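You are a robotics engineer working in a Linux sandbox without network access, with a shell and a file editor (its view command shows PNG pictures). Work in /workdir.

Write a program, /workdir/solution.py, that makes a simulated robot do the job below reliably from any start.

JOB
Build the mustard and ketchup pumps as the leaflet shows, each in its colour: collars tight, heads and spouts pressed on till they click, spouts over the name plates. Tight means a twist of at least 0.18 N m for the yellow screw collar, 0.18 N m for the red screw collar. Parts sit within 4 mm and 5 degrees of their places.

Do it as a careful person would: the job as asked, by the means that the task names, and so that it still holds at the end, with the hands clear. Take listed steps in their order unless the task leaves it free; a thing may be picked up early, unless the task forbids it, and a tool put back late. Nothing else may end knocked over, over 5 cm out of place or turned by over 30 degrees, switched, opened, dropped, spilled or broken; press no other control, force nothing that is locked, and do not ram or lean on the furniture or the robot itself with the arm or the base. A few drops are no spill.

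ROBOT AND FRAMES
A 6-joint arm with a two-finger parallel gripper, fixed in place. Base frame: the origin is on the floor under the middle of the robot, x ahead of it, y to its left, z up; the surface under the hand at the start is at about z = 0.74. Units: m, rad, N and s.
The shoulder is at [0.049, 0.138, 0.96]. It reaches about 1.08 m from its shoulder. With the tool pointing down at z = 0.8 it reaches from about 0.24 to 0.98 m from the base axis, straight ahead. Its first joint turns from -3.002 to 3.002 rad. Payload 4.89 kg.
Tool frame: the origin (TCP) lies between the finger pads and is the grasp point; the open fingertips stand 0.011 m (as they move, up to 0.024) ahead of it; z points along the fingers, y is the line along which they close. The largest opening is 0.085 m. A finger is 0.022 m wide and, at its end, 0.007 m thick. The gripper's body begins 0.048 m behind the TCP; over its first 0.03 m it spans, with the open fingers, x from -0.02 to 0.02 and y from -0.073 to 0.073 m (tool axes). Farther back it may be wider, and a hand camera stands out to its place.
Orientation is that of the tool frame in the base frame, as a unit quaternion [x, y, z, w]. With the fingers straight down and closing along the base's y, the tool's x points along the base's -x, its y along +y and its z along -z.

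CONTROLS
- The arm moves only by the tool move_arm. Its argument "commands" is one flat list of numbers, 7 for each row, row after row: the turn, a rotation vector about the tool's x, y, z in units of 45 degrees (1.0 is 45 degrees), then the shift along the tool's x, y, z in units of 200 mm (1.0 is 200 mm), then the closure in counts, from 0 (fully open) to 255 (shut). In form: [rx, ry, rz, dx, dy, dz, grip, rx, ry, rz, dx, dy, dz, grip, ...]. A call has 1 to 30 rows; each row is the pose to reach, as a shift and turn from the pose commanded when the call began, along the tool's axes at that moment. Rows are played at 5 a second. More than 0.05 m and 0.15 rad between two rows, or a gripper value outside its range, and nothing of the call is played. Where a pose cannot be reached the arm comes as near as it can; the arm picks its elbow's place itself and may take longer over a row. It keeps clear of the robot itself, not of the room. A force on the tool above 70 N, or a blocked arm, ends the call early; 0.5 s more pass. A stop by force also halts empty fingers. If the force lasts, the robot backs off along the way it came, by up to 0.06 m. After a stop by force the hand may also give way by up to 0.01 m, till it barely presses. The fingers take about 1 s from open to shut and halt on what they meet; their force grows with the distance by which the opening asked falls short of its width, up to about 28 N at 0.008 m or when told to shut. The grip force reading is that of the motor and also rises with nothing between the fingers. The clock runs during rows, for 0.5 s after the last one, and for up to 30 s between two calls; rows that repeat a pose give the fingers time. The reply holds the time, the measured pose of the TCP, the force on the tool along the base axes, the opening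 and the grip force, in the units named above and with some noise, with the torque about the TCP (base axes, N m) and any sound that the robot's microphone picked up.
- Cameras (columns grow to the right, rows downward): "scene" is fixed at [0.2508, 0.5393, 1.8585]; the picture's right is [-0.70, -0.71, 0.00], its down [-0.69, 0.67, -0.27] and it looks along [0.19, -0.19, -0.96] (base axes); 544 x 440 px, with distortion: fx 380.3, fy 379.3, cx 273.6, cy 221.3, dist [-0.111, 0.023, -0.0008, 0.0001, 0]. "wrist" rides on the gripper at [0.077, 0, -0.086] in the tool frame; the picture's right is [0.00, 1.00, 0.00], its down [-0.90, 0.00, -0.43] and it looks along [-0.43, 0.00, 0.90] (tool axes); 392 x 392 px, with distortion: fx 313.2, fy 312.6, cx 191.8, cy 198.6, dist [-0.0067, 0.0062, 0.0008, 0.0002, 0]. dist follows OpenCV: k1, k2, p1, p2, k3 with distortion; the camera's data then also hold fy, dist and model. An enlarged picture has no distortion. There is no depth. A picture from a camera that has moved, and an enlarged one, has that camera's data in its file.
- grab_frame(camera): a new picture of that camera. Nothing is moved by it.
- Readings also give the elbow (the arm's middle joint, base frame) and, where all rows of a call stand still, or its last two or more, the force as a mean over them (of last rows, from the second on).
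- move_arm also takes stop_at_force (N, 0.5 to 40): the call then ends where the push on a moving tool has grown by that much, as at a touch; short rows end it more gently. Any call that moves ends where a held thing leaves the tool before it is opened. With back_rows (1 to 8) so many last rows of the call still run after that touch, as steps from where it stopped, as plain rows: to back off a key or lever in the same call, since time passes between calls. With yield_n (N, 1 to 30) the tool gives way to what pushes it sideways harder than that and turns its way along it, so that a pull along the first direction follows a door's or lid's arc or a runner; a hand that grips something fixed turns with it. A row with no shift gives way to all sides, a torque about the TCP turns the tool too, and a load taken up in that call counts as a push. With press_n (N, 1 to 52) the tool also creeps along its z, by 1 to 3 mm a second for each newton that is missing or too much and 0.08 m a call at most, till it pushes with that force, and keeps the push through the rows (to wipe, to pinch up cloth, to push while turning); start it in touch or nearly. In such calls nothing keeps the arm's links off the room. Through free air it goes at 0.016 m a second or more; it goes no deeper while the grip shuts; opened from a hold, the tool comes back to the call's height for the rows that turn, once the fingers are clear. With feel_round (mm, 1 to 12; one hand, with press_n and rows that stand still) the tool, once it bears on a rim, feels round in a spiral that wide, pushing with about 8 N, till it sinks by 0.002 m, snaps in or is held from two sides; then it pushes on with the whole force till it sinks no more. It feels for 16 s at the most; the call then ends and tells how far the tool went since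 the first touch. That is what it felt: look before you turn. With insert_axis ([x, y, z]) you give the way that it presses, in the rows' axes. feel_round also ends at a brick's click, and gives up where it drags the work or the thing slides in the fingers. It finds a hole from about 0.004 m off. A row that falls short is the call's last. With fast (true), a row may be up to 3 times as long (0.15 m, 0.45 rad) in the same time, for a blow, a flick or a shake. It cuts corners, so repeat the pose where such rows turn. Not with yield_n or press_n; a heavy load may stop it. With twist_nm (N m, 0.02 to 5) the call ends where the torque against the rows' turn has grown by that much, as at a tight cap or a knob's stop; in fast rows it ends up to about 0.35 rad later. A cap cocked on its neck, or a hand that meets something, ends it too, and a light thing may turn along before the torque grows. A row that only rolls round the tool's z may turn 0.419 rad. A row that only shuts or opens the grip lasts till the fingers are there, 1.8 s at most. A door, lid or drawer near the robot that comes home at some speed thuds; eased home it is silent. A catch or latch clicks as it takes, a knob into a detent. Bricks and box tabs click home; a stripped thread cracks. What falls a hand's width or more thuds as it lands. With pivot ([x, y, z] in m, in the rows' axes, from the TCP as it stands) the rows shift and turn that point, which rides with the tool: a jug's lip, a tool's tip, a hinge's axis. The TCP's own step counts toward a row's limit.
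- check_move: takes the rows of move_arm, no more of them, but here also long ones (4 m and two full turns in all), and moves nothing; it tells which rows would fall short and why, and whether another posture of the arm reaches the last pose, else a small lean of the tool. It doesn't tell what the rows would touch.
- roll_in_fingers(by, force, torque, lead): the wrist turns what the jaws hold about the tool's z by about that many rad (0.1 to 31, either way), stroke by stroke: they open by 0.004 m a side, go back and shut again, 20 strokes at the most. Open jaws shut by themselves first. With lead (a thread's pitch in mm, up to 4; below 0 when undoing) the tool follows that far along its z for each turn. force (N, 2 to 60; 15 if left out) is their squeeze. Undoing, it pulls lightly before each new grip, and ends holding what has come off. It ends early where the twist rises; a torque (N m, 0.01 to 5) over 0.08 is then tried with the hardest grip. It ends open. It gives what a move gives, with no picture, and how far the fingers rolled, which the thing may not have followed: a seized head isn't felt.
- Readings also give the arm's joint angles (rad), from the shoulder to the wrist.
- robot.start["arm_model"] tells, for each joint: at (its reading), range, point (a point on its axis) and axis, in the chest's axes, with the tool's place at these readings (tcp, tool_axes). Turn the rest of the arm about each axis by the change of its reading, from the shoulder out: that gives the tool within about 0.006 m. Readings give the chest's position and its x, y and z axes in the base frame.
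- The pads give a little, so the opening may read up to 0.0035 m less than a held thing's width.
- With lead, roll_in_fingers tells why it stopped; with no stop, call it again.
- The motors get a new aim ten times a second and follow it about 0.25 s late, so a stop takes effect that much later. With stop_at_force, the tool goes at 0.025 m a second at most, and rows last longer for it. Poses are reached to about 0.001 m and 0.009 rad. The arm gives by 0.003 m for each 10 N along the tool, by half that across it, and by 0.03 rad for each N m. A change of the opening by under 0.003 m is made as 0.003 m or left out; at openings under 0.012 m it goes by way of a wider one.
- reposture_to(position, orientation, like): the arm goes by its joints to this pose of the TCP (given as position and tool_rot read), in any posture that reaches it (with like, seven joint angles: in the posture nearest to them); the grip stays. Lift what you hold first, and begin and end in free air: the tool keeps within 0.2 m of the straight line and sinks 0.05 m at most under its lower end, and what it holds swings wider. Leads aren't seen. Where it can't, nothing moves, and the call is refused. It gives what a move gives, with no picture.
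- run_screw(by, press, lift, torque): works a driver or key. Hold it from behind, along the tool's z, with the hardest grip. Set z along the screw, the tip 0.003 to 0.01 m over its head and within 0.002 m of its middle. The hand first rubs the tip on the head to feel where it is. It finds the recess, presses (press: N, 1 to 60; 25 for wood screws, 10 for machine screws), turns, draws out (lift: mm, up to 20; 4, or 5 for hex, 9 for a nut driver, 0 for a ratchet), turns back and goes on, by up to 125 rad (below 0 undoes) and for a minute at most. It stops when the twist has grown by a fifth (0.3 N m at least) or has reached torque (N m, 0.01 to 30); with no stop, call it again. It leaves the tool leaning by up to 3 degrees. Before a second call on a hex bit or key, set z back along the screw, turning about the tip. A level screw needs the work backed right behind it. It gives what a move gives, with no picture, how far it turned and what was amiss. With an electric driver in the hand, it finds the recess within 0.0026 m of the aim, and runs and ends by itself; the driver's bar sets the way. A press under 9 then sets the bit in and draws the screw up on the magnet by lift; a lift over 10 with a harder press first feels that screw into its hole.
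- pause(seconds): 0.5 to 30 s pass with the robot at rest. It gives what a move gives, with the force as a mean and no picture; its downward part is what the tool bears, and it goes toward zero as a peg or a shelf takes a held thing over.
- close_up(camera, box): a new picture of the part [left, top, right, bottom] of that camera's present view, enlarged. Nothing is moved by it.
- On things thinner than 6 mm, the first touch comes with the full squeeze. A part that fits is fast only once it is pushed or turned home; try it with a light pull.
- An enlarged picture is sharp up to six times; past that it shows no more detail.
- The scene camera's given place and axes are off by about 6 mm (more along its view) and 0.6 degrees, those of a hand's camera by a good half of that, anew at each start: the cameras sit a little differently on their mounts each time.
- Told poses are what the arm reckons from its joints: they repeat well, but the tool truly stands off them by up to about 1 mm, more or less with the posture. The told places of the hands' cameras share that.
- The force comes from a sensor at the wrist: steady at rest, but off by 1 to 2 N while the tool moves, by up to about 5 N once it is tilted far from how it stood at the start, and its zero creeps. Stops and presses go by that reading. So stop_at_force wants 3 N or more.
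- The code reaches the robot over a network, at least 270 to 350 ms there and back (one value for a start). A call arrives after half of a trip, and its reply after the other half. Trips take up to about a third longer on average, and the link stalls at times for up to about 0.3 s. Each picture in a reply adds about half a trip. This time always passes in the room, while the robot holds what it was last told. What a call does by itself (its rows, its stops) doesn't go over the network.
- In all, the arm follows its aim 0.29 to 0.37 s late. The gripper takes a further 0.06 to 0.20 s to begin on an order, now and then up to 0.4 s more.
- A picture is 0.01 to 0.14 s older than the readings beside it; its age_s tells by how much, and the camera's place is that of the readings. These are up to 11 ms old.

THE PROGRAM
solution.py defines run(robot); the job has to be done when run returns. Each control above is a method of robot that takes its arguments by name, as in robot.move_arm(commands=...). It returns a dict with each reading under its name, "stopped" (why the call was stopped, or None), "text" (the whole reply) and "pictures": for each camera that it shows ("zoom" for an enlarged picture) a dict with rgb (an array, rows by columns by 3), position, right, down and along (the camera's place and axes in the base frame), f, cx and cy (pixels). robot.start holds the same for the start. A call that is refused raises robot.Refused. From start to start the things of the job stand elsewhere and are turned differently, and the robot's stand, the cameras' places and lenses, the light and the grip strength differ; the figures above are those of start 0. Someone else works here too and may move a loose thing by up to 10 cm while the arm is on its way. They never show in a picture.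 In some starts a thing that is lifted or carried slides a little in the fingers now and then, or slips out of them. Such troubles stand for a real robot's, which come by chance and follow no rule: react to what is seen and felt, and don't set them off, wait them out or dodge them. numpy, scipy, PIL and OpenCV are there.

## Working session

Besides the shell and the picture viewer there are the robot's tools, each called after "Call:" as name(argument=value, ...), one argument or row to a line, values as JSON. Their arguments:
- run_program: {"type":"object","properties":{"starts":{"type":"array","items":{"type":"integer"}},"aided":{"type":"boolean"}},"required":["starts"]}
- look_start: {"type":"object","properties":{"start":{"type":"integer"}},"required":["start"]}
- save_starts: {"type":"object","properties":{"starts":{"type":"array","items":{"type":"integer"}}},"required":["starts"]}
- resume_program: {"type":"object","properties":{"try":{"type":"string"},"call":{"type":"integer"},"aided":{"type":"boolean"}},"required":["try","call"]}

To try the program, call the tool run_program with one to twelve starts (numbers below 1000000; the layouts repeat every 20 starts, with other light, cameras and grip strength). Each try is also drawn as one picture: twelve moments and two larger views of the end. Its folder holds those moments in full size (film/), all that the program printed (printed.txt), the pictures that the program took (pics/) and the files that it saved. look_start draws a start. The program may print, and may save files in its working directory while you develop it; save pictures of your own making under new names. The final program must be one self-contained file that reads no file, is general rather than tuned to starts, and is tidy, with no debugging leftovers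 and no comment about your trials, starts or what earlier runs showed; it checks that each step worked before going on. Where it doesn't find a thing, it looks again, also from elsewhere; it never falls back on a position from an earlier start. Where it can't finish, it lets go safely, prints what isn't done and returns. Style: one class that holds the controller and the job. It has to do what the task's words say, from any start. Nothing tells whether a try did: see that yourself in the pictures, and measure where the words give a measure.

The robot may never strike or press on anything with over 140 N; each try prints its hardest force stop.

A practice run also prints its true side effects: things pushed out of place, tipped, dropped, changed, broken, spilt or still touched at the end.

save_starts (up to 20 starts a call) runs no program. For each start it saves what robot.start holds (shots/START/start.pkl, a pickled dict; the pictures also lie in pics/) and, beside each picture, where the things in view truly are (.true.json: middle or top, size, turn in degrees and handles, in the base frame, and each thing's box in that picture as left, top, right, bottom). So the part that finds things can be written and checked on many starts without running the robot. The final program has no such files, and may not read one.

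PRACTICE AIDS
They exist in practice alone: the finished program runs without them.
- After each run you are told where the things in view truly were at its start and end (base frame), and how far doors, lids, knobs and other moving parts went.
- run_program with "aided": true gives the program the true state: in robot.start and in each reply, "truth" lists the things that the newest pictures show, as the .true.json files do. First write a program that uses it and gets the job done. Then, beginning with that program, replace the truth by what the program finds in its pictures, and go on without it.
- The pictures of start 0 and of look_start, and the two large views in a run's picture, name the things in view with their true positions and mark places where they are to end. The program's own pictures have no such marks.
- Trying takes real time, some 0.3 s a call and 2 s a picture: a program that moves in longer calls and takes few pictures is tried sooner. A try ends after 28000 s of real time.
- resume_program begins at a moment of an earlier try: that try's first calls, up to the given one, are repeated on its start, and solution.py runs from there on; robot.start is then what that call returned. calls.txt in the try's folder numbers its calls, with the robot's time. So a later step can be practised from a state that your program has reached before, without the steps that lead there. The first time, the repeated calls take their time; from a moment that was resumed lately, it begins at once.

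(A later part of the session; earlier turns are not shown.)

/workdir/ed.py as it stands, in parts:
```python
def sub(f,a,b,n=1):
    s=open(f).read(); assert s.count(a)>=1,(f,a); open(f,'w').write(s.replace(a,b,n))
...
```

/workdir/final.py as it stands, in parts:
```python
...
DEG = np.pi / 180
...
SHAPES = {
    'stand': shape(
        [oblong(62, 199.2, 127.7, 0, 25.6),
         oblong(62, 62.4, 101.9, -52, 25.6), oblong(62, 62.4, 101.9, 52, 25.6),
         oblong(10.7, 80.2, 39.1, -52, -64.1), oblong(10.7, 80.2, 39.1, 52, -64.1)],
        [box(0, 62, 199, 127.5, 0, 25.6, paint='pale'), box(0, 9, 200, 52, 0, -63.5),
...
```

```bash
cd /workdir && sed -n 1,340p src/d_job.py
```

```text
    # ------------------------------------------------------------------------------ finding

    def sweep(self, round_):
        """Pictures of the whole table from above; every round looks from other places."""
        turn, shift = ((0, 0), (60, 0.12), (-60, -0.12))[round_]
        views = []
        for row, x in enumerate((0.46, 0.72, 0.98)):
            for y in (-0.3, 0.02, 0.34, 0.66)[::-1 if row % 2 else 1]:
                target = np.array([x - abs(shift) / 2, y + shift, TABLE])
                views.append(self.look_at(target, turn, 78, 0.51, TABLE + 0.33))
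        return [view for view in views if view]

    def locate(self, kind, colour, sweeps):
        """Adds a thing to the known ones, sweeping the table again while it is not found."""
        find = self.find_in_block if kind in BLOCK_HOLES else self.find
        while True:
            found = find(kind, colour, sum(sweeps, []))
            if found and found[0].merit >= 0.1 / len(sweeps):
                self.things.append(found[0])
                return found[0]
            if len(sweeps) == 3:
                raise LookupError(f'a {kind} was not found')
            sweeps.append(self.sweep(len(sweeps)))

    def calibrate(self, stand):
        """Finds how the camera sits on its mount and its colour cast, from views of the stand."""
        views = [self.look_at(self.middle(stand), turn, pitch, distance, TABLE + 0.2, stand)
                 for turn, pitch, distance in ((-130, 65, 0.33), (-55, 80, 0.29), (0, 48, 0.34),
                                               (65, 65, 0.36), (135, 65, 0.31))]
        views = [view for view in views if view]
        spread, mount_spread = (5, 5, 0, 0, 0, 1.5), (4, 4, 8, 0.4, 0.4, 0.4)
        if not any(self.fit(stand, views, spread, None, mount_spread) > least
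                   for least in (0.65, 0.65, 0.5)):
            raise RuntimeError('the camera could not be calibrated on the stand')
        steel = np.vstack([self.sample(view, view.image, points) for view in views
                           for channel, points in self.shown_spots(stand, view)
                           if PAINTS[channel] == 'pale'])
        steel = steel[(steel.min(axis=1) > 70) & (steel.max(axis=1) < 240)]
        if len(steel) > 20:
            self.white = np.median(steel / steel.mean(axis=1, keepdims=True), axis=0)

    def survey(self):
        """Finds every thing of the job."""
        self.move(self.raised(self.tool, TABLE + 0.36))
        sweeps = [self.sweep(0)]
        self.table = self.outline_table(sweeps[0])
        stand = self.locate('stand', None, sweeps)
        with suppress(LookupError):
            self.locate('leaflet', None, sweeps)
        self.calibrate(stand)
        for view in sum(sweeps, []):
            view.paint = paint_of(view.image / self.white)
        for leaflet in self.others(stand):
            self.fit(leaflet, sweeps[0], (10, 10, 0, 0, 0, 1))
        for pump in self.pumps.values():
            pump['stand'] = stand
        for kind in ('block', 'well', 'barrel'):
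            for _ in COLOURS:
                self.locate(kind, None, sweeps)
        for kind in ('plate', 'collar', 'head'):
            for colour in COLOURS:
                self.locate(kind, colour, sweeps)
        views = []
        for block in [thing for thing in self.things if thing.kind == 'block']:
            pair = self.look_round(self.middle(block) + 0.05 * UP, (-30, 30), 55, 0.33)
            self.fit(block, pair, (2, 2, 0, 0, 0, 1))
            views += pair
        for kind in BLOCK_HOLES:
            for colour in COLOURS:
                self.locate(kind, colour, [views])

    def refine(self, thing, view, shift=3, rise=0.3, least=0.33):
        """Refines a thing's pose if a picture shows it there; tells whether it does."""
        before = thing.pose
        standing = thing.pose[2, 2] > np.cos(6 * DEG)
        lean = 0.2 if standing and thing.kind not in BLOCK_HOLES and rise < 1 else 1.2
        yaw = 0 if standing and not SHAPES[thing.kind].period else 5 if rise > 1 else 3
        pivot = None if standing else pose(self.middle(thing))
        match = self.fit(thing, [view], (shift, shift, rise, lean, lean, yaw), pivot)
        there = match > least and self.paint_match(thing, [view]) > 0.1
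        if not there:
            thing.pose = before
        return there

    @staticmethod
    def miss(thing, why='is not where it was expected'):
        """Notes that a thing has to be searched for, and breaks off what is being done."""
        thing.lost = True
        raise RuntimeError(f'the {thing.kind} {why}')

    def find_nose(self, spout, views):
        """Turns a spout's pose about its stem till the nose, too, matches the pictures."""
        starts = [(spout.pose @ yawed(angle * DEG), (0.4, 0.4, 0.4, 0.4, 0.4, 5))
                  for angle in sorted(range(-60, 61, 15), key=abs)]
        self.best_fit(spout, views, starts, spout.pose)

    def lay_down(self, guess, views):
        """Lets a guess sink into a stable pose on its support, if the pictures allow that."""
        points = carried(guess.pose, SHAPES[guess.kind].skin)
        centre = points.mean(axis=0)
        lowest = points[:, 2].min()
        level = min(TABLE + np.array(LEDGES) * MM, key=lambda level: abs(lowest - level))
        if abs(lowest - level) > 4 * MM:
            return
        leans = np.linspace(-3, 3, 25) * DEG
        turns = np.array([pose(turn=(x, y, 0)) for x in leans for y in leans])
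        frame = pose(-centre) @ guess.pose
        for _ in range(8):
            heights = -carried(turns @ frame, SHAPES[guess.kind].skin)[..., 2].min(axis=1)
            frame = turns[heights.argmin()] @ frame
        place = pose((*centre[:2], level + heights.min()))
        laid = thing_at(guess.kind, guess.colour, place @ frame)
        if self.fit(laid, views, (1.5, 1.5, 0, 0, 0, 2), place) > 0.7 * guess.match:
            guess.pose = laid.pose

    def find_mouth(self, well, views):
        """Turns a lying well's pose to its open side: the closed ones mirror the green table."""
        middle = pose(self.middle(well))
        top = carried(well.pose, SHAPES['well'].skin)
        top = top[top[:, 2] > top[:, 2].max() - 3 * MM]

        def warmth(frame):
            side = carried(frame, skin([box(95, 95, 32, 72)], 6 * MM))
            facing = [unit(view.camera[:3, 3] - side.mean(axis=0)) @ frame[:3, 2] for view in views]
            view = views[np.argmax(facing)]
            side = side[self.visible(thing_at('well', None, frame), view, side)]
            if max(facing) < 0.09 or len(side) < 30:
                return UNSEEN_WARMTH
            red, green, _ = np.divide(*(np.median(self.sample(view, view.image, points), axis=0) + 1
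                                        for points in (side, top)))
            return red / green

        turns = ALL_ROUND[::6 if abs(well.pose[2, 0]) > 0.9 else 12]
        well.pose = max(middle @ turns @ inverse(middle) @ well.pose, key=warmth)

    def search_at(self, part, place):
        """Looks for a part near a place, however it may lie; tells whether it was found."""
        views = self.look_round(np.r_[place[:2], TABLE], (0, 70, -70), 75, 0.42)
        area = (*(place[:2] - 0.16), *(place[:2] + 0.16))
        rests = [rest for height in LEDGES
                 for rest in ways_to_lie(part.kind, range(0, 181, 30 if height else 15), height)]
        found = list(self.candidates(part.kind, part.colour, views, area, rests))
        guesses = [thing_at(part.kind, part.colour, part.pose)]
        guesses += self.in_blocks(part.kind, part.colour)
        for low, high, most in ((0.99, 2, 3), (0.3, 0.99, 5), (-0.3, 0.3, 8),
                                (-0.9, -0.3, 4), (-2, -0.9, 3)):
            guesses += [guess for guess in found if low <= guess.pose[2, 2] < high][:most]
        guesses += [thing_at(part.kind, part.colour, self.seat(part.kind, colour))
                    for colour, pump in self.pumps.items()
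                    if STEPS[part.kind].parent in pump and part.kind not in pump]
        guesses = self.weigh(guesses, views, (3, 3, 4, 5, 5, 5))
        while guesses and guesses[0].match > 0.3:
            spot = self.middle(guesses[0])
            spans = [np.linalg.norm(self.middle(guess) - spot) for guess in guesses]
            rivals = [guess for guess, span in zip(guesses, spans) if span < 0.06][:6]
            guesses = [guess for guess, span in zip(guesses, spans) if span >= 0.06]
            close = self.look_round(spot, (-75, 0, 75), 60, 0.33, *rivals)
            best = next(iter(self.weigh(rivals, close, (2, 2, 2, 4, 4, 4))), None)
            if best and best.match > 0.39:
                self.lay_down(best, close)
                if part.kind == 'well' and abs(best.pose[2, 2]) < 0.1:
                    self.find_mouth(best, views + close)
                if part.kind == 'spout':
                    self.find_nose(best, close)
                part.pose, part.lost, part.searched = best.pose, False, True
                return True
        return False

    def search(self, part):
        """Finds a lost part again: nearby first, then all over the table."""
        if self.search_at(part, self.middle(part)):
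            return
        for round_ in range(3):
            guesses = self.find(part.kind, part.colour, self.sweep(round_), (0, 60, 90, 180))
            if any(self.search_at(part, self.middle(guess)) for guess in guesses[:2]):
                return
        raise LookupError(f'the {part.kind} was not found again')

    def search_stand(self):
        """Finds the stand again; a part that has left its seat no longer counts as built."""
        built = [thing for thing in self.things if any(thing is part for part in self.built())]
        doubted = [(colour, part) for colour, pump in self.pumps.items()
                   for part in pump.values() if part.lost and part.kind != 'stand']
        for thing in built:
            thing.lost = True
        if not (found := next(iter(self.find('stand', None, self.sweep(0))), None)):
            raise LookupError('the stand was not found again')
        views = self.look_round(self.middle(found), (-60, 60), 65, 0.36)
        self.fit(found, views, (3, 3, 0, 0, 0, 1))
        change = found.pose @ inverse(built[0].pose)
        for thing in built:
            thing.pose, thing.lost = change @ thing.pose, False
        for colour, part in doubted:
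            part.lost = True
            self.search(part)
            if not self.in_place(part, colour):
                del self.pumps[colour][part.kind]

    # ------------------------------------------------------------------------------ planning

    def seat(self, kind, colour):
        """Where a part belongs, going by what it is put on."""
        pump, plan = self.pumps[colour], STEPS[kind]
        parent = pump[plan.parent]
        side = -1 if colour == 'yellow' else 1
        x, y, _ = carried(parent.pose, plan.mouth[None] * (side, 1, 1))[0]
        yaw = yaw_of(pump['stand'].pose)
        if SHAPES[parent.kind].period:
            twist = (yaw_of(parent.pose) - yaw + np.pi / 2) % np.pi - np.pi / 2
            yaw += twist / 2 if kind == 'spout' else twist
        return pose((x, y, plan.seat), (0, 0, yaw))

    def in_place(self, part, colour):
        """Whether a part, as it was last seen, is on its seat; it may still have to be fastened."""
        plan = STEPS[part.kind]
        error = inverse(self.seat(part.kind, colour)) @ part.pose
        right_way_round = SHAPES[part.kind].period < 2 * np.pi or error[0, 0] > (-0.3 if plan.click else 0.5)
        down = error[2, 3] < (plan.slack if plan.click else 3 * MM)
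        near = error[2, 2] > 0.99 and np.linalg.norm(error[:3, 3]) < 12 * MM
        return down and near and right_way_round

    def effort(self, tools, room):
        """The cost of working at some poses: tilt, turning of the wrist and want of room."""
        tilt = angle_between(tools[:, :3, 2], -UP)
        roll = arm_at(tools).roll
        cost = ((tilt / (30 * DEG)) ** 2 + 4 * (1 - room.clip(max=0.02) / 0.02) ** 2
                + 0.05 * np.abs(roll - arm_at(self.tool[None]).roll) + 0.04 * roll ** 2)
        return np.where(room > 2.5 * MM, cost, np.inf)

    def landing(self, part, hold, colour):
        """The cost and the turn of the easiest way to bring a part, so held, to its seat.

        A spout that is only put in for now may point aside: it is aimed when it is pressed on.
        """
        plan = STEPS[part.kind]
        seat = self.seat(part.kind, colour)
        yaws = np.arange(0, 2 * np.pi - 0.01, SHAPES[part.kind].period or 15 * DEG)
        if hold.for_now:
            yaws = np.arange(-90, 91, 15) * DEG
        tools = np.array([seat @ yawed(yaw) @ hold.tool for yaw in yaws])
        poised = lifted(tools, plan.stroke)
        pump = self.pumps[colour].values()
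        room = np.min([self.clearance(poses, hold.width + 14 * MM, close_to=pump, but=part)
                       for poses in (tools, backed(tools, 0.04), backed(tools, 0.08),
                                     poised, backed(poised, 0.06))], axis=0)
        cost = self.effort(tools, room) + 3 * hold.for_now * np.abs(yaws)
        return cost.min(), yaws[cost.argmin()]

    def holds_for(self, part):
        """The grips with which a part can be taken, the easiest first.

        The fingers come with some opening to spare, and with less where there is no room for it.
        """
        options = []
        supports = [part] + [thing for thing in self.things if thing.kind in ('block', 'stand')]
        tilts = np.array([DOWNWARD @ pitched(tilt * DEG) for tilt in range(-180, 180, 5)])
        for_now = part.kind == 'spout' and not self.in_place(part, part.colour)
        for rank, (point, width, depth, closings) in enumerate(GRIPS[part.kind]):
            centre, width = np.array(point) * MM, width * MM
            forward = pose((0, 0, depth * MM - finger_reach(width)))
            holds = np.vstack([pose(centre) @ closing @ tilts @ forward for closing in closings])
            tools = part.pose @ holds
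            slant = np.abs(tools[:, 2, 1])
            holds = holds[(tools[:, 2, 2] < -np.cos(STEEPEST))
                          & (slant < min(slant.min() + 0.15, 0.7))
                          & arm_at(backed(tools, 0.11)).in_reach
                          & arm_at(lifted(tools, 0.05)).in_reach]
            shut = carried(part.pose @ holds, skin(fingers(width), 8 * MM))
            holds = holds[distance_from(part, shut).min(axis=1) > -1.2 * MM]
            for spare, penalty in ((20 * MM, 0), (8 * MM, 3)):
                tools, room = part.pose @ holds, np.full(len(holds), 0.03)
                for way in (0, 0.03, 0.06, 0.09):
                    clear = room > 0
                    room[clear] = np.minimum(room[clear], self.clearance(
                        backed(tools[clear], way), width + spare, close_to=supports))
                sight = angle_between((holds @ self.mount)[:, :3, 3] - centre, UP)
                end_on = (1 - sight / (30 * DEG)).clip(0)
                costs = self.effort(tools, room) + penalty + 0.3 * rank + end_on
                options += [SimpleNamespace(cost=cost, tool=hold, width=width, spare=spare,
                                            centre=centre, for_now=for_now)
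                            for cost, hold in zip(costs, holds) if cost < np.inf]
                holds = holds[costs == np.inf]
        return sorted(options, key=lambda hold: hold.cost)

    def choose_hold(self, part, colour):
        """The grip with which a part is most easily both taken and put in; or None."""
        best, least = None, np.inf
        for hold in self.holds_for(part):
            tilt = angle_between(hold.tool[:3, 2], -UP)
            if tilt < STEEPEST and hold.cost + 0.2 + (tilt / (30 * DEG)) ** 2 < least:
                total = hold.cost + self.landing(part, hold, colour)[0]
                if total < least:
                    best, least = hold, total
        return best

    def free_place(self, part, hold, turn):
        """A pose on the clear table at which a held part can be put, so turned; or None."""
        grid = product(np.arange(0.3, 0.8, 0.04), np.arange(-0.5, 0.8, 0.04))
        places = np.array([(x, y, TABLE) for x, y in grid if self.on_table((x, y), 0.1)
                           and 0.45 < np.hypot(x - SHOULDER[0], y) < 0.75])
        room = np.min([distance_to(SHAPES[thing.kind].solids, thing.pose, places)
                       for thing in self.others(part)], axis=0)
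        merit = room.clip(max=0.16) - 0.1 * np.linalg.norm(places - part.pose[:3, 3], axis=1)
        rest = resting(part.kind, turn)
        for x, y, _ in places[np.argsort(-merit)[:6]]:
            poses = pose((x, y, 0)) @ ALL_ROUND @ rest
            tools = poses @ hold.tool
            room = np.min([self.clearance(frames, hold.width + 14 * MM, close_to=[part])
                           for frames in (tools, backed(tools, 0.08), lifted(tools, 0.05))], axis=0)
            cost = self.effort(tools, room)
            if cost.min() < np.inf:
                return poses[cost.argmin()]
        return None

    def drags(self, part, top, turns):
        """Motions of a part over the table, about a point on its top, the most useful first."""
        start, points = part.pose, carried(part.pose, SHAPES[part.kind].skin)
        options = []
        for way, length, turn in product(ALL_ROUND[::2, :3, 0], (0.08, 0.14), turns):
            moves = np.array([pose(share * length * way) @ top @ yawed(share * turn * DEG)
                              for share in np.linspace(0, 1, 25)]) @ inverse(top)
            room = np.min([distance_from(other, carried(moves[::3], points)).min(axis=1)
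                           for other in self.others(part)], axis=0)
            part.pose = moves[-1] @ start
            unhindered = room.min() > min(room[0], 10 * MM) - 2 * MM
            if unhindered and self.on_table(self.middle(part), 0.06):
                part.pose = moves[19] @ start
                holds = self.holds_for(part)
                cost = holds[0].cost - np.log(len(holds)) if holds else 30
                options.append((cost - 20 * min(room[-1], 0.1) + 10 * length, moves))
        part.pose = start
        return [moves for _, moves in sorted(options, key=lambda option: option[0])]

    def drag_path(self, part, opening):
        """Tool poses with which fingertips on a part's top draw it to where it can be taken."""
        points = carried(part.pose, SHAPES[part.kind].skin)
        off_centre = np.linalg.norm((points - points.mean(axis=0))[:, :2], axis=1)
        top = pose(points[np.argmax(points[:, 2] - 0.3 * off_centre)])
        tools = np.concatenate([top @ ALL_ROUND[::2] @ DOWNWARD @ pitched(tilt * DEG)
```

```bash
cd /workdir && sed -n 340,670p src/d_job.py; cat src/z_dev.py; cat rv.py; cat t50.py
```

```text
        tools = np.concatenate([top @ ALL_ROUND[::2] @ DOWNWARD @ pitched(tilt * DEG)
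                                @ pose((x * MM, 0, -finger_reach(opening)))
                                for tilt in (0, -20, 20, -40, 40) for x in (0, -7, 7)])
        for moves in self.drags(part, top, (0, -90, 90) if opening else (0,)):
            stages = (lifted(tools, 0.04), *(moves[::6, None] @ tools))
            rooms = [self.clearance(stage, opening, close_to=self.things, but=part)
                     for stage in stages]
            cost = np.max(list(map(self.effort, stages, rooms)), axis=0)
            if cost.min() < np.inf:
                return moves @ tools[cost.argmin()]
        raise RuntimeError(f'the {part.kind} cannot be reached')

    # ------------------------------------------------------------------------------ the job

    def take(self, part, hold):
        """Closes the fingers on a part."""
        self.last_taken, part.searched = part, False
        self.set_grip(hold.width + hold.spare)
        self.travel(backed(part.pose @ hold.tool, 0.09))
        self.move(backed(part.pose @ hold.tool, 0.05))
        if not self.refine(part, self.photo()):
            self.miss(part)
        if self.move(part.pose @ hold.tool, force=8)['stopped']:
            self.miss(part, 'could not be reached: the fingers met something')
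        self.refine(part, self.photo(part), shift=1.5)
        if np.linalg.norm((self.tool - part.pose @ hold.tool)[:3, 3]) > 1.2 * MM:
            self.move(part.pose @ hold.tool, force=8)
        self.set_grip(hold.width - SQUEEZE if hold.width > SQUEEZE + 13 * MM else 0)
        if abs(self.opening - hold.width + 1 * MM) > 4 * MM:
            self.set_grip(hold.width + hold.spare)
            self.miss(part, 'was not between the fingers')
        self.held, self.hold = part, hold
        hold.as_taken, hold.origin = hold.tool, part.pose

    def pick(self, part, hold):
        self.take(part, hold)
        self.move(lifted(self.tool, 0.045))

    def measure_hold(self, view, enough=0.65):
        """Finds how the part sits in the fingers, where it may have slid or swung round."""
        part = self.held
        taken = self.tool @ inverse(self.hold.as_taken)
        pivot = pose(carried(taken, self.hold.centre[None])[0], turn_of(self.tool))
        starts = [(taken, spread) for spread in
                  ((1.5, 0.7, 1.5, 0.7, 2, 2), (5, 1, 5, 1, 8, 2), (8, 1, 8, 3, 16, 3))]
        starts += [(pivot @ pitched(swing * DEG) @ inverse(pivot) @ taken, (3, 1, 3, 1, 6, 2))
                   for swing in (20, -20, 35, -35, 50, -50)]
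        if self.best_fit(part, [view], starts, pivot, enough) < 0.33:
            part.pose = self.tool @ inverse(self.hold.tool)
            raise RuntimeError(f'the {part.kind} is not seen in the fingers')
        self.hold.tool = inverse(part.pose) @ self.tool

    def insert(self, colour, offset, enough):
        """Brings the held part over its seat and lowers it; tells whether it went in."""
        part, hold, plan = self.held, self.hold, STEPS[self.held.kind]
        parent = self.pumps[colour][plan.parent]
        cost, yaw = self.landing(part, hold, colour)
        if cost == np.inf:
            raise RuntimeError(f'there is no room to put the {part.kind} in')

        def over_seat(height):
            return pose((*offset, height)) @ self.seat(part.kind, colour) @ yawed(yaw) @ hold.tool

        self.travel(backed(over_seat(plan.stroke), 0.06))
        view = self.photo(part, parent)
        self.measure_hold(view, enough)
        if angle_between(hold.tool[:3, 2], hold.as_taken[:3, 2]) > 8 * DEG:
            hold.as_taken = hold.tool
            return False
        there = self.refine(parent, view, shift=0.7 if parent.kind == 'well' else 1.5)
        if not there and parent.seen > 15 and not parent.searched:
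            self.miss(parent)
        self.settle(over_seat(plan.stroke))
        self.move(over_seat(-4 * MM), force=8)
        self.move(self.tool)
        if part.pose[2, 3] > plan.seat + plan.slack and not part.clicked:
            self.move(over_seat(plan.stroke))
            return False
        return True

    def press(self):
        """Pushes the held part down on its seat till it clicks."""
        part = self.held
        tool = lifted(self.tool, STEPS[part.kind].seat - 16 * MM - part.pose[2, 3])
        for force in (26, 38):
            if not part.clicked:
                self.move(tool, force=force)
        self.move(self.tool)

    def release(self):
        self.held = None
        self.set_grip(self.hold.width + min(self.hold.spare, 14 * MM))
        self.back_off(0.08)

    def lower_to(self, place):
        """Brings the held part down to a pose; tells whether it got there."""
        tool = place @ self.hold.tool
        self.travel(lifted(tool, 0.045))
        self.move(lifted(tool, -8 * MM), force=6)
        return self.tool[2, 3] < tool[2, 3] + 10 * MM

    def put_down(self, turn):
        """Puts the held part on a clear part of the table, so turned if there is room for that."""
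        part, hold = self.held, self.hold
        as_it_hangs = pose(turn=turn_of(DOWNWARD @ inverse(hold.tool)))
        for way in (turn, pose(turn=45 * DEG * hold.tool[:3, 1]), as_it_hangs):
            if (place := self.free_place(part, hold, way)) is not None:
                part.lost = not self.lower_to(place) or place[2, 2] < 0.99
                self.release()
                return
        raise RuntimeError(f'there is no room to put the {part.kind} down')

    def put_back(self):
        """Puts the held part back where it was taken, or else on a clear part of the table."""
        tool = self.hold.origin @ self.hold.tool
        room = self.clearance(tool[None], self.opening, close_to=self.things)[0]
        if room > 0 and self.lower_to(self.hold.origin):
            self.release()
        else:
            self.move(lifted(self.tool, 0.03))
            self.put_down(pose(turn=turn_of(self.held.pose)))

    def drag(self, part):
        """Draws a part that cannot be taken into the open, with the fingertips on its top."""
        opening = 60 * MM if part.kind == 'well' else 0
        path = self.drag_path(part, opening)
        self.set_grip(opening)
        self.travel(lifted(path[0], 0.04))
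        part.lost = True
        if self.move(lifted(path[0], -8 * MM), force=4)['stopped']:
            path = lifted(path, self.tool[2, 3] - path[0, 2, 3])
            self.play(np.concatenate([path[:1]] * 4 + [path]), press_n=12,
                      insert_axis=(-self.tool[2, :3]).tolist())
            self.aim = self.tool
        self.move(lifted(self.tool, 0.04), force=20)

    def shift(self, part):
        """Moves a part that cannot go straight to its seat into the open, as upright as it can be.

        Where it cannot be taken at all, a neighbour in the way is moved, or it is dragged out.
        """
        holds = self.holds_for(part)
        for incline in (*SHIFT_INCLINES.get(part.kind, (0, 90)), None):
            if incline is None:
                options = [(hold, pose(turn=turn_of(part.pose))) for hold in holds]
            else:
                options = [(hold, pose(turn=angle * DEG * hold.tool[:3, 1])) for hold in holds
                           for angle in {incline, -incline} if abs(hold.tool[2, 1]) < 0.5]
            options = [(hold.cost + (tilt / (30 * DEG)) ** 2, hold, turn) for hold, turn in options
                       if (tilt := angle_between((turn @ hold.tool)[:3, 2], -UP)) < STEEPEST]
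            for _, hold, turn in sorted(options, key=lambda option: option[0])[:60]:
                if self.free_place(part, hold, turn) is not None:
                    self.pick(part, hold)
                    self.measure_hold(self.photo(part))
                    self.put_down(turn)
                    return
        for other in sorted(self.others(part, *self.built()), key=partial(self.gap, part)):
            if other.kind in STEPS and other.kind not in BLOCK_HOLES and self.holds_for(other):
                other.lost = True
                in_the_way = len(self.holds_for(part)) > len(holds)
                other.lost = False
                if in_the_way:
                    self.shift(other)
                    return
        self.drag(part)

    def leave(self, part):
        """Lets go of a part on its seat and looks how it sits."""
        self.release()
        if not STEPS[part.kind].click:
            part.pose[2, 3] = min(part.pose[2, 3], STEPS[part.kind].seat + 1 * MM)
        view, is_spout = self.photo(part), part.kind == 'spout'
        if not self.refine(part, view, shift=0.8, rise=2.5, least=0.33 if is_spout else 0.5):
            self.miss(part)
        if is_spout:
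            self.find_nose(part, [view])

    def fit_part(self, part, hold, colour):
        """Takes a part from where it is and puts it on its seat; a head is pressed on at once."""
        self.pick(part, hold)
        parent = self.pumps[colour][STEPS[part.kind].parent]
        last_seen = parent.pose
        offsets = [(0, 0)] + [(size * np.cos(angle), size * np.sin(angle))
                              for size in (1.5 * MM, 3 * MM) for angle in np.arange(4) * np.pi / 2]
        for offset, enough in product(offsets, (0.65, 0.36)):
            parent.pose = last_seen
            if self.insert(colour, offset, enough):
                break
        else:
            self.miss(parent, f'did not take the {part.kind}')
        if part.kind == 'head':
            self.press()
        self.leave(part)

    def press_home(self, part, colour):
        """Presses a part on till it clicks, a spout aimed over its name plate; tells if so."""
        def is_home():
            error = inverse(self.seat(part.kind, colour)) @ part.pose
            return part.clicked and (part.kind == 'head' or abs(yaw_of(error)) < 3 * DEG)

        if is_home():
            return True
        if not (hold := self.choose_hold(part, colour)):
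            if part.clicked:
                self.miss(part, 'cannot be taken on its seat')
            self.shift(part)
            return False
        self.take(part, hold)
        yaw = yaw_of(part.pose if part.kind == 'head' else self.seat(part.kind, colour))
        socket = pose((0, 0, 19 * MM))
        self.move(pose((part.pose @ socket)[:3, 3], (0, 0, yaw)) @ inverse(socket) @ hold.tool)
        self.press()
        self.leave(part)
        if not part.clicked:
            self.miss(part, 'did not click')
        return is_home()

    def tighten(self, collar, colour):
        """Screws a collar down; tells whether it is tight."""
        point, width, depth, closings = GRIPS['collar'][0]
        neck = self.seat('barrel', colour)
        neck[2, 3] = collar.pose[2, 3] + point[2] * MM - depth * MM + finger_reach(width * MM)
        tools = neck @ closings @ DOWNWARD
        near = [collar, *self.pumps[colour].values()]
        room = np.min([self.clearance(tools @ yawed(turn), 66 * MM, close_to=near)
                       for turn in np.linspace(0, 2.6, 8)], axis=0)
        cost = self.effort(tools, room) + 10 * (arm_at(tools).roll > 0.2)
        if cost.min() == np.inf:
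            raise RuntimeError('there is no room to turn the collar')
        tool = tools[cost.argmin()]
        self.set_grip(64 * MM)
        self.travel(backed(tool, 0.06))
        self.move(tool, force=8)
        self.settle(tool)
        reply = self.note(self.robot.roll_in_fingers(by=16, force=15, torque=TIGHT_TWIST,
                                                     lead=THREAD_PITCH))
        self.aim = self.tool
        self.back_off(0.08)
        collar.pose[2, 3] = TIGHT_COLLAR_SEAT + 2 * MM
        if not self.refine(collar, self.photo(collar), shift=0.8, rise=2.5):
            self.miss(collar)
        down = collar.pose[2, 3] < TIGHT_COLLAR_SEAT + 3.5 * MM
        return down and 'rose to the torque' in reply['text']

    def fasten(self, part, colour):
        """Fastens a part that is on its seat, if it is of a kind that needs it; tells if it is."""
        if part.kind == 'collar':
            return self.tighten(part, colour)
        return not STEPS[part.kind].click or self.press_home(part, colour)

    def recover(self):
        """After a trouble: puts back what is held, or draws the empty hand back a little."""
        if self.held and self.held.clicked:
            self.release()
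        elif self.held:
            self.put_back()
        elif self.tool[2, 3] < TABLE + 0.2:
            self.back_off(0.05)

    def advance(self, kind, colour):
        """Does the next thing that a step needs, and notes the step as done when it is."""
        if any(thing.lost for thing in self.built()):
            self.search_stand()
            return
        for thing in self.things:
            if thing.lost:
                self.search(thing)
        if (kind, colour) not in self.chosen:
            loose = [thing for thing in self.others(*self.chosen.values())
                     if thing.kind == kind and thing.colour in (None, colour)]
            self.chosen[kind, colour] = max(loose, key=lambda thing: thing.pose[1, 3])
        part = self.chosen[kind, colour]
        if not self.in_place(part, colour):
            if hold := self.choose_hold(part, colour):
                self.fit_part(part, hold, colour)
            else:
                self.shift(part)
        if self.in_place(part, colour) and self.fasten(part, colour):
            self.pumps[colour][kind] = part

    def steps_left(self, given_up=()):
        return [(kind, colour) for kind, colour in product(STEPS, COLOURS)
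                if kind not in self.pumps[colour] and colour not in given_up]

    def build(self):
        """Works through the leaflet, taking a step up again after whatever goes wrong.

        A pump with a step that keeps failing is given up; the other one is still finished.
        """
        rounds, given_up, troubled = Counter(), set(), False
        while left := self.steps_left(given_up):
            kind, colour = left[0]
            try:
                if troubled:
                    self.recover()
                troubled = False
                self.advance(kind, colour)
            except (RuntimeError, self.robot.Refused) as trouble:
                print(f'{colour} {kind}: {trouble}')
                troubled = True
            rounds[kind, colour] += 1
            if rounds[kind, colour] >= MOST_ROUNDS and kind not in self.pumps[colour]:
                given_up.add(colour)

    def clear_hand(self):
        """Lowers what is still held till it rests, lets go and lifts the hand clear."""
        if self.held:
            self.move(lifted(self.tool, TABLE - self.tool[2, 3]), force=6)
            self.release()
        self.move(self.raised(self.tool, TABLE + 0.3))

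    def run(self):
        troubles = (RuntimeError, LookupError, self.robot.Refused)
        try:
            self.survey()
            self.build()
        except troubles as trouble:
            print(f'Stopped: {trouble}.')
        left = ', '.join(f'{colour} {kind}' for kind, colour in self.steps_left())
        print(f'Not done: {left}.' if left else 'Both pumps are built.')
        try:
            self.clear_hand()
        except troubles as trouble:
            print(f'The hand could not be lifted clear: {trouble}.')


def run(robot):
    PumpBuilder(robot).run()


# ======== development logger (not part of the final program)
import pickle, time, traceback, os
np.set_printoptions(precision=2, suppress=True, linewidth=200)
def _vec(M): return np.r_[M[:3, 3] * 1000, turn_of(M) / DEG]
def _tpose(t):
    T = pose((t['centre'][0], t['centre'][1], t['foot_top_z'][0]), (0, 0, t['yaw'] * DEG))
    return T @ pose((0, 0.024, 0)) if 'spout' in t['name'] else T
class _Spy:
    def __init__(s, robot, log): s.r = robot; s.start = robot.start; s.Refused = robot.Refused; s.n = 0; s.t = 0; s.truth = robot.start.get('truth', []); s.log = log; s.seen = {}
    def __getattr__(s, name):
        def call(**kw):
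            s.n += 1; r = getattr(s.r, name)(**kw); s.t = r.get('t', s.t); s.last = r
            if r.get('truth'):
                s.truth = r['truth']
                for t in s.truth: s.seen[(t['name'], round(t['centre'][0], 2), round(t['centre'][1], 2))] = t
            if name == 'roll_in_fingers': s.log('   roll', r['text'].replace('\n', ' | ')[-900:])
            elif r.get('stopped') or r.get('heard') or 'out of reach' in r.get('text', ''):
                s.log('   reply', name, 'stopped:', (r.get('stopped') or '')[:60], 'heard:', r.get('heard'), 'F', r.get('contact_force'), 'p', r.get('position'), 'w', r.get('grip_width'), [l for l in r['text'].split('\n') if 'out of reach' in l] or '')
            return r
        return call
class Dev(PumpBuilder):
    def __init__(s, robot):
        s.f = open('log.txt', 'w'); s.t0 = time.time(); s.rec = []; s.pics = []; s.quiet = 0
        super().__init__(_Spy(robot, s.log))
    def log(s, *a): print(f'[{s.robot.n} {s.robot.t:.0f}s {time.time() - s.t0:.0f}r]', *a, file=s.f, flush=True)
    def view_from(s, p):
        v = super().view_from(p); v.id = len(s.pics)
        s.pics.append(dict(pic={**p, 'rgb': cv2.imencode('.png', p['rgb'])[1]}, tool=s.tool, opening=s.opening, truth=s.robot.truth, call=s.robot.n)); return v
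    def err(s, t, L=None):
        L = [u for u in (L or s.robot.truth) if u['name'].endswith(t.kind) and (t.colour is None or u['name'].startswith(t.colour))]
        if not L: return ''
        c = s.middle(t); u = min(L, key=lambda u: np.linalg.norm(u['centre'] - c)); p = np.degrees(SHAPES[t.kind].period) or 1e-6
        return f"truth_err {(c - u['centre']) * 1000} yaw {(np.degrees(yaw_of(t.pose)) - u['yaw'] + p / 2) % p - p / 2:.1f} tilt {angle_between(t.pose[:3, 2], UP) / DEG:.1f}/{u['tilt']}"
    def fit(s, t, views, spread, pivot=None, *kw):
        b = t.pose.copy(); m = super().fit(t, views, spread, pivot, *kw)
        if not s.quiet:
            ax = np.eye(3) if pivot is None else pivot[:3, :3]; o = b[:3, 3] if pivot is None else pivot[:3, 3]; D = t.pose @ inverse(b)
            s.log(f'  fit {t.kind} v{views[0].id} m={m:.2f} paint={s.paint_match(t, views):.2f}', 'hand' if t is s.held else '', 'd', (carried(D, o[None])[0] - o) @ ax * 1000, turn_of(D) @ ax / DEG, s.err(t), _vec(s.mount_error) if kw else '')
            s.rec.append(dict(kind=t.kind, colour=t.colour, before=b, after=t.pose.copy(), views=[v.id for v in views], spread=spread, pivot=pivot, match=m, mount=s.mount_error.copy(), white=s.white, things=[(o.kind, o.colour, o.pose.copy()) for o in s.others(t)]))
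        return m
    def quietly(s, f, *a, **kw):
        s.quiet += 1
        try: return f(*a, **kw)
        finally: s.quiet -= 1
    def desc(s, t):
        return f"{t.merit:.2f}/{getattr(t, 'match', 0):.2f} at {(s.middle(t) * 1000).round().astype(int).tolist()} inc {angle_between(t.pose[:3, 2], UP) / DEG:.0f}"
    def find(s, kind, colour, views, *a):
        r = s.quietly(super().find, kind, colour, views, *a)
        s.log(' detect', kind, colour, len(views), r and f'[{r[0].merit:.2f}] ' + '; '.join(s.desc(t) for t in r[:3]) + ' ' + s.err(r[0], list(s.robot.seen.values()))); return r
    def weigh(s, guesses, views, spread):
        n = len(guesses); r = s.quietly(super().weigh, guesses, views, spread)
        s.log(' weigh', n, guesses and guesses[0].kind, views and f'v{views[0].id}', '; '.join(s.desc(t) for t in r[:4]), r and s.err(r[0], list(s.robot.seen.values()))); return r
    def search_at(s, part, place):
        n = len(s.pics); s.rec.append(dict(kind=part.kind, colour=part.colour, search=place, before=part.pose.copy(), views=[n], match=0, mount=s.mount_error.copy(), white=s.white, table=s.table, things=[(o.kind, o.colour, o.pose.copy()) for o in s.others()])); rec = s.rec[-1]
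        r = super().search_at(part, place); rec['after'] = part.pose.copy(); rec['views'] = list(range(n, len(s.pics))) or [n]
        s.log('NOTE search_at', part.kind, place.round(2), r, s.desc(part), s.err(part)); return r
    def calibrate(s, stand): super().calibrate(stand); s.log(' white', s.white)
    def drag(s, part): s.log('NOTE drag', part.kind); super().drag(part)
    def leave(s, part):
        super().leave(part)
        if part.kind == 'spout':
            c = part.colour; s.log('NOTE spout clicked', part.clicked, 'yaw vs seat/stand/plate', [round(yaw_of(inverse(T) @ part.pose) / DEG, 1) for T in (s.seat('spout', c), s.pumps[c]['stand'].pose, s.pumps[c]['plate'].pose)], s.err(part))
    def shift(s, part): s.log('NOTE shift', part.kind); super().shift(part)
    def advance(s, *a):
        s.log('STEP', *a)
        try: return super().advance(*a)
        except Exception: s.log('TROUBLE', traceback.format_exc().strip().split('\n')[-1]); raise
    def take(s, part, h):
        T = part.pose @ h.tool
        s.log(f' hold cost {h.cost:.2f} centre', h.centre * 1000, f'yaw {yaw_of(h.tool) / DEG:.0f} spare {h.spare * 1000:.0f} tilt {angle_between(T[:3, 2], -UP) / DEG:.0f} roll {arm_at(T[None]).roll[0]:.2f} at', T[:3, 3].round(3).tolist()); super().take(part, h)
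    def lower_to(s, place): s.log(' set_down', place[:3, 3]); return super().lower_to(place)
    def insert(s, colour, offset, enough):
        p = s.held; r = super().insert(colour, offset, enough); s.log(' insert', r, np.array(offset) * 1000, f'dz {(p.pose[2, 3] - STEPS[p.kind].seat) * 1000:.1f} w {s.opening * 1000:.1f}'); return r
def run(robot):
    d = Dev(robot)
    try: d.run()
    except Exception: d.log(traceback.format_exc()); print(traceback.format_exc()[-600:])
    finally: d.log('END'); pickle.dump(dict(pics=d.pics, rec=d.rec), open('rec.pkl', 'wb'))
# replay helper: load a run's record and draw fits
import pickle,sys
exec(open('/workdir/final.py').read())
from PIL import Image
np.set_printoptions(precision=2,suppress=True,linewidth=200)
class Rec:
    def __init__(s,run):
        s.R=pickle.load(open(f'/workdir/runs/{run}/rec.pkl','rb')); s.b=PumpBuilder(SimpleNamespace(start=pickle.load(open('/workdir/shots/0/start.pkl','rb'))))
    def view(s,i):
        p=s.R['pics'][i]; s.b.tool=p['tool']; s.b.opening=p['opening']; v=s.b.view_from({**p['pic'],'rgb':cv2.imdecode(p['pic']['rgb'],1)}); v.rgb=cv2.imdecode(p['pic']['rgb'],1); return v
    def fitrec(s,i,kind=None):
        r=[r for r in s.R['rec'] if r['views'][0]==i and kind in(None,r['kind'])][0]; b=s.b
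        b.mount_error=r['mount']; b.white=r.get('white',b.white); b.table=r.get('table',b.table); b.things=[thing_at(k,c,T) for k,c,T in r['things']]
        t=thing_at(r['kind'],r['colour'],r['after']); b.things.append(t); return r,t
    def draw(s,v,things,size=600,spots=True,crop=True):
        b=s.b; P=np.vstack([b.project(v,carried(t.pose,SHAPES[t.kind].skin)) for t in things]).clip(0,v.rgb.shape[0]-1); c=(P.min(0)+P.max(0))/2; h=(P.max(0)-P.min(0)).max()*.6+5
        if not crop: h=v.rgb.shape[0]/2; c=np.array([h,h])
        k=size/2/h; M=np.array([[k,0,size/2-k*c[0]],[0,k,size/2-k*c[1]]]); im=cv2.warpAffine(v.rgb,M,(size,size),flags=cv2.INTER_CUBIC)
        def dots(p,col):
            for q in b.project(v,p)@M[:,:2].T+M[:,2]: cv2.circle(im,(int(q[0]),int(q[1])),1,col,-1)
        for t in things:
            p,_=b.contour(t,b.camera_of(v)[:3,3]); dots(p[b.visible(t,v,p)],(255,0,255))
            if spots:
                for ch,p in b.spots(t).items():
                    p=p[b.visible(t,v,p)]
                    if len(p): ok=b.sample(v,v.paint,p)[:,ch]>.5; dots(p[ok],(0,255,0)); dots(p[~ok],(0,0,255))
        return im
def save(ims,name,cols=3):
    ims=ims+[0*ims[0]]*(-len(ims)%cols); Image.fromarray(np.vstack([np.hstack(ims[i:i+cols]) for i in range(0,len(ims),cols)])).save(f'/workdir/v/{name}.png')
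from rv import *
R=Rec('031_start6'); b=R.b
# in-hand choice
r,t=R.fitrec(79,'plate'); v=R.view(79); t.pose=r['before']; b.held=t
b.hold=SimpleNamespace(as_taken=inverse(r['before'])@b.tool,centre=np.array([0,30,13])*MM,tool=None)
b.measure_hold(v); print('hold shift',(t.pose-r['before'])[:3,3]*1000); b.held=None
# search paths with recorded views
for run,i in (('031_start6',None),):
    for r in [r for r in R.R['rec'] if 'search' in r][:2]:
        b.mount_error=r['mount']; b.white=r['white']; b.table=r['table']; b.things=[thing_at(k,c,T) for k,c,T in r['things']]
        for p in b.pumps.values(): p['stand']=b.things[0]
        vs=[R.view(j) for j in r['views']]; it=iter([vs[:3],vs[3:6],vs[3:6],vs[3:6]])
        b.look_round=lambda *a: next(it)
        p=thing_at(r['kind'],r['colour'],r['before']); p.lost=True; b.things.append(p)
        print(b.search_at(p,r['search']),(p.pose-r['after'])[:3].round(3).ravel())
        if r['kind']=='well': print(b.drag_path(p,0.06).shape)
```

```bash
cd /workdir && cat ed.py && python3 - <<'E'
from ed import *
sub(D,"np.arange(-90, 91, 15) * DEG","np.arange(-60, 61, 15) * DEG")
sub(D,"""        right_way_round = SHAPES[part.kind].period < 2 * np.pi or error[0, 0] > (-0.3 if plan.click else 0.5)
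""","""        right_way_round = SHAPES[part.kind].period < 2 * np.pi or error[0, 0] > 0.2
""")
E
sh build.sh; awk 'length>100' final.py; python3 unused.py; cat build.sh
```

```text
def sub(f,a,b,n=1):
    s=open(f).read(); assert s.count(a)>=1,(f,a); open(f,'w').write(s.replace(a,b,n))
def between(f,a,z,b):
    """replace from a up to (not including) z"""
    s=open(f).read(); i=s.index(a); j=s.index(z,i+1); open(f,'w').write(s[:i]+b+s[j:])
A,B,C,D,Z='src/a_head.py','src/b_see.py','src/c_move.py','src/d_job.py','src/z_dev.py'
1620 final.py
unused def __init__
stored never loaded []
fields never loaded []
cd /workdir; cat src/a_head.py src/b_see.py src/c_move.py src/d_job.py > final.py
if [ "$1" = final ]; then cp final.py solution.py; else cat final.py src/z_dev.py > solution.py; fi
python3 -m pyflakes final.py 2>/dev/null; python3 -c "import ast;ast.parse(open('/workdir/solution.py').read())"; wc -l final.py
```

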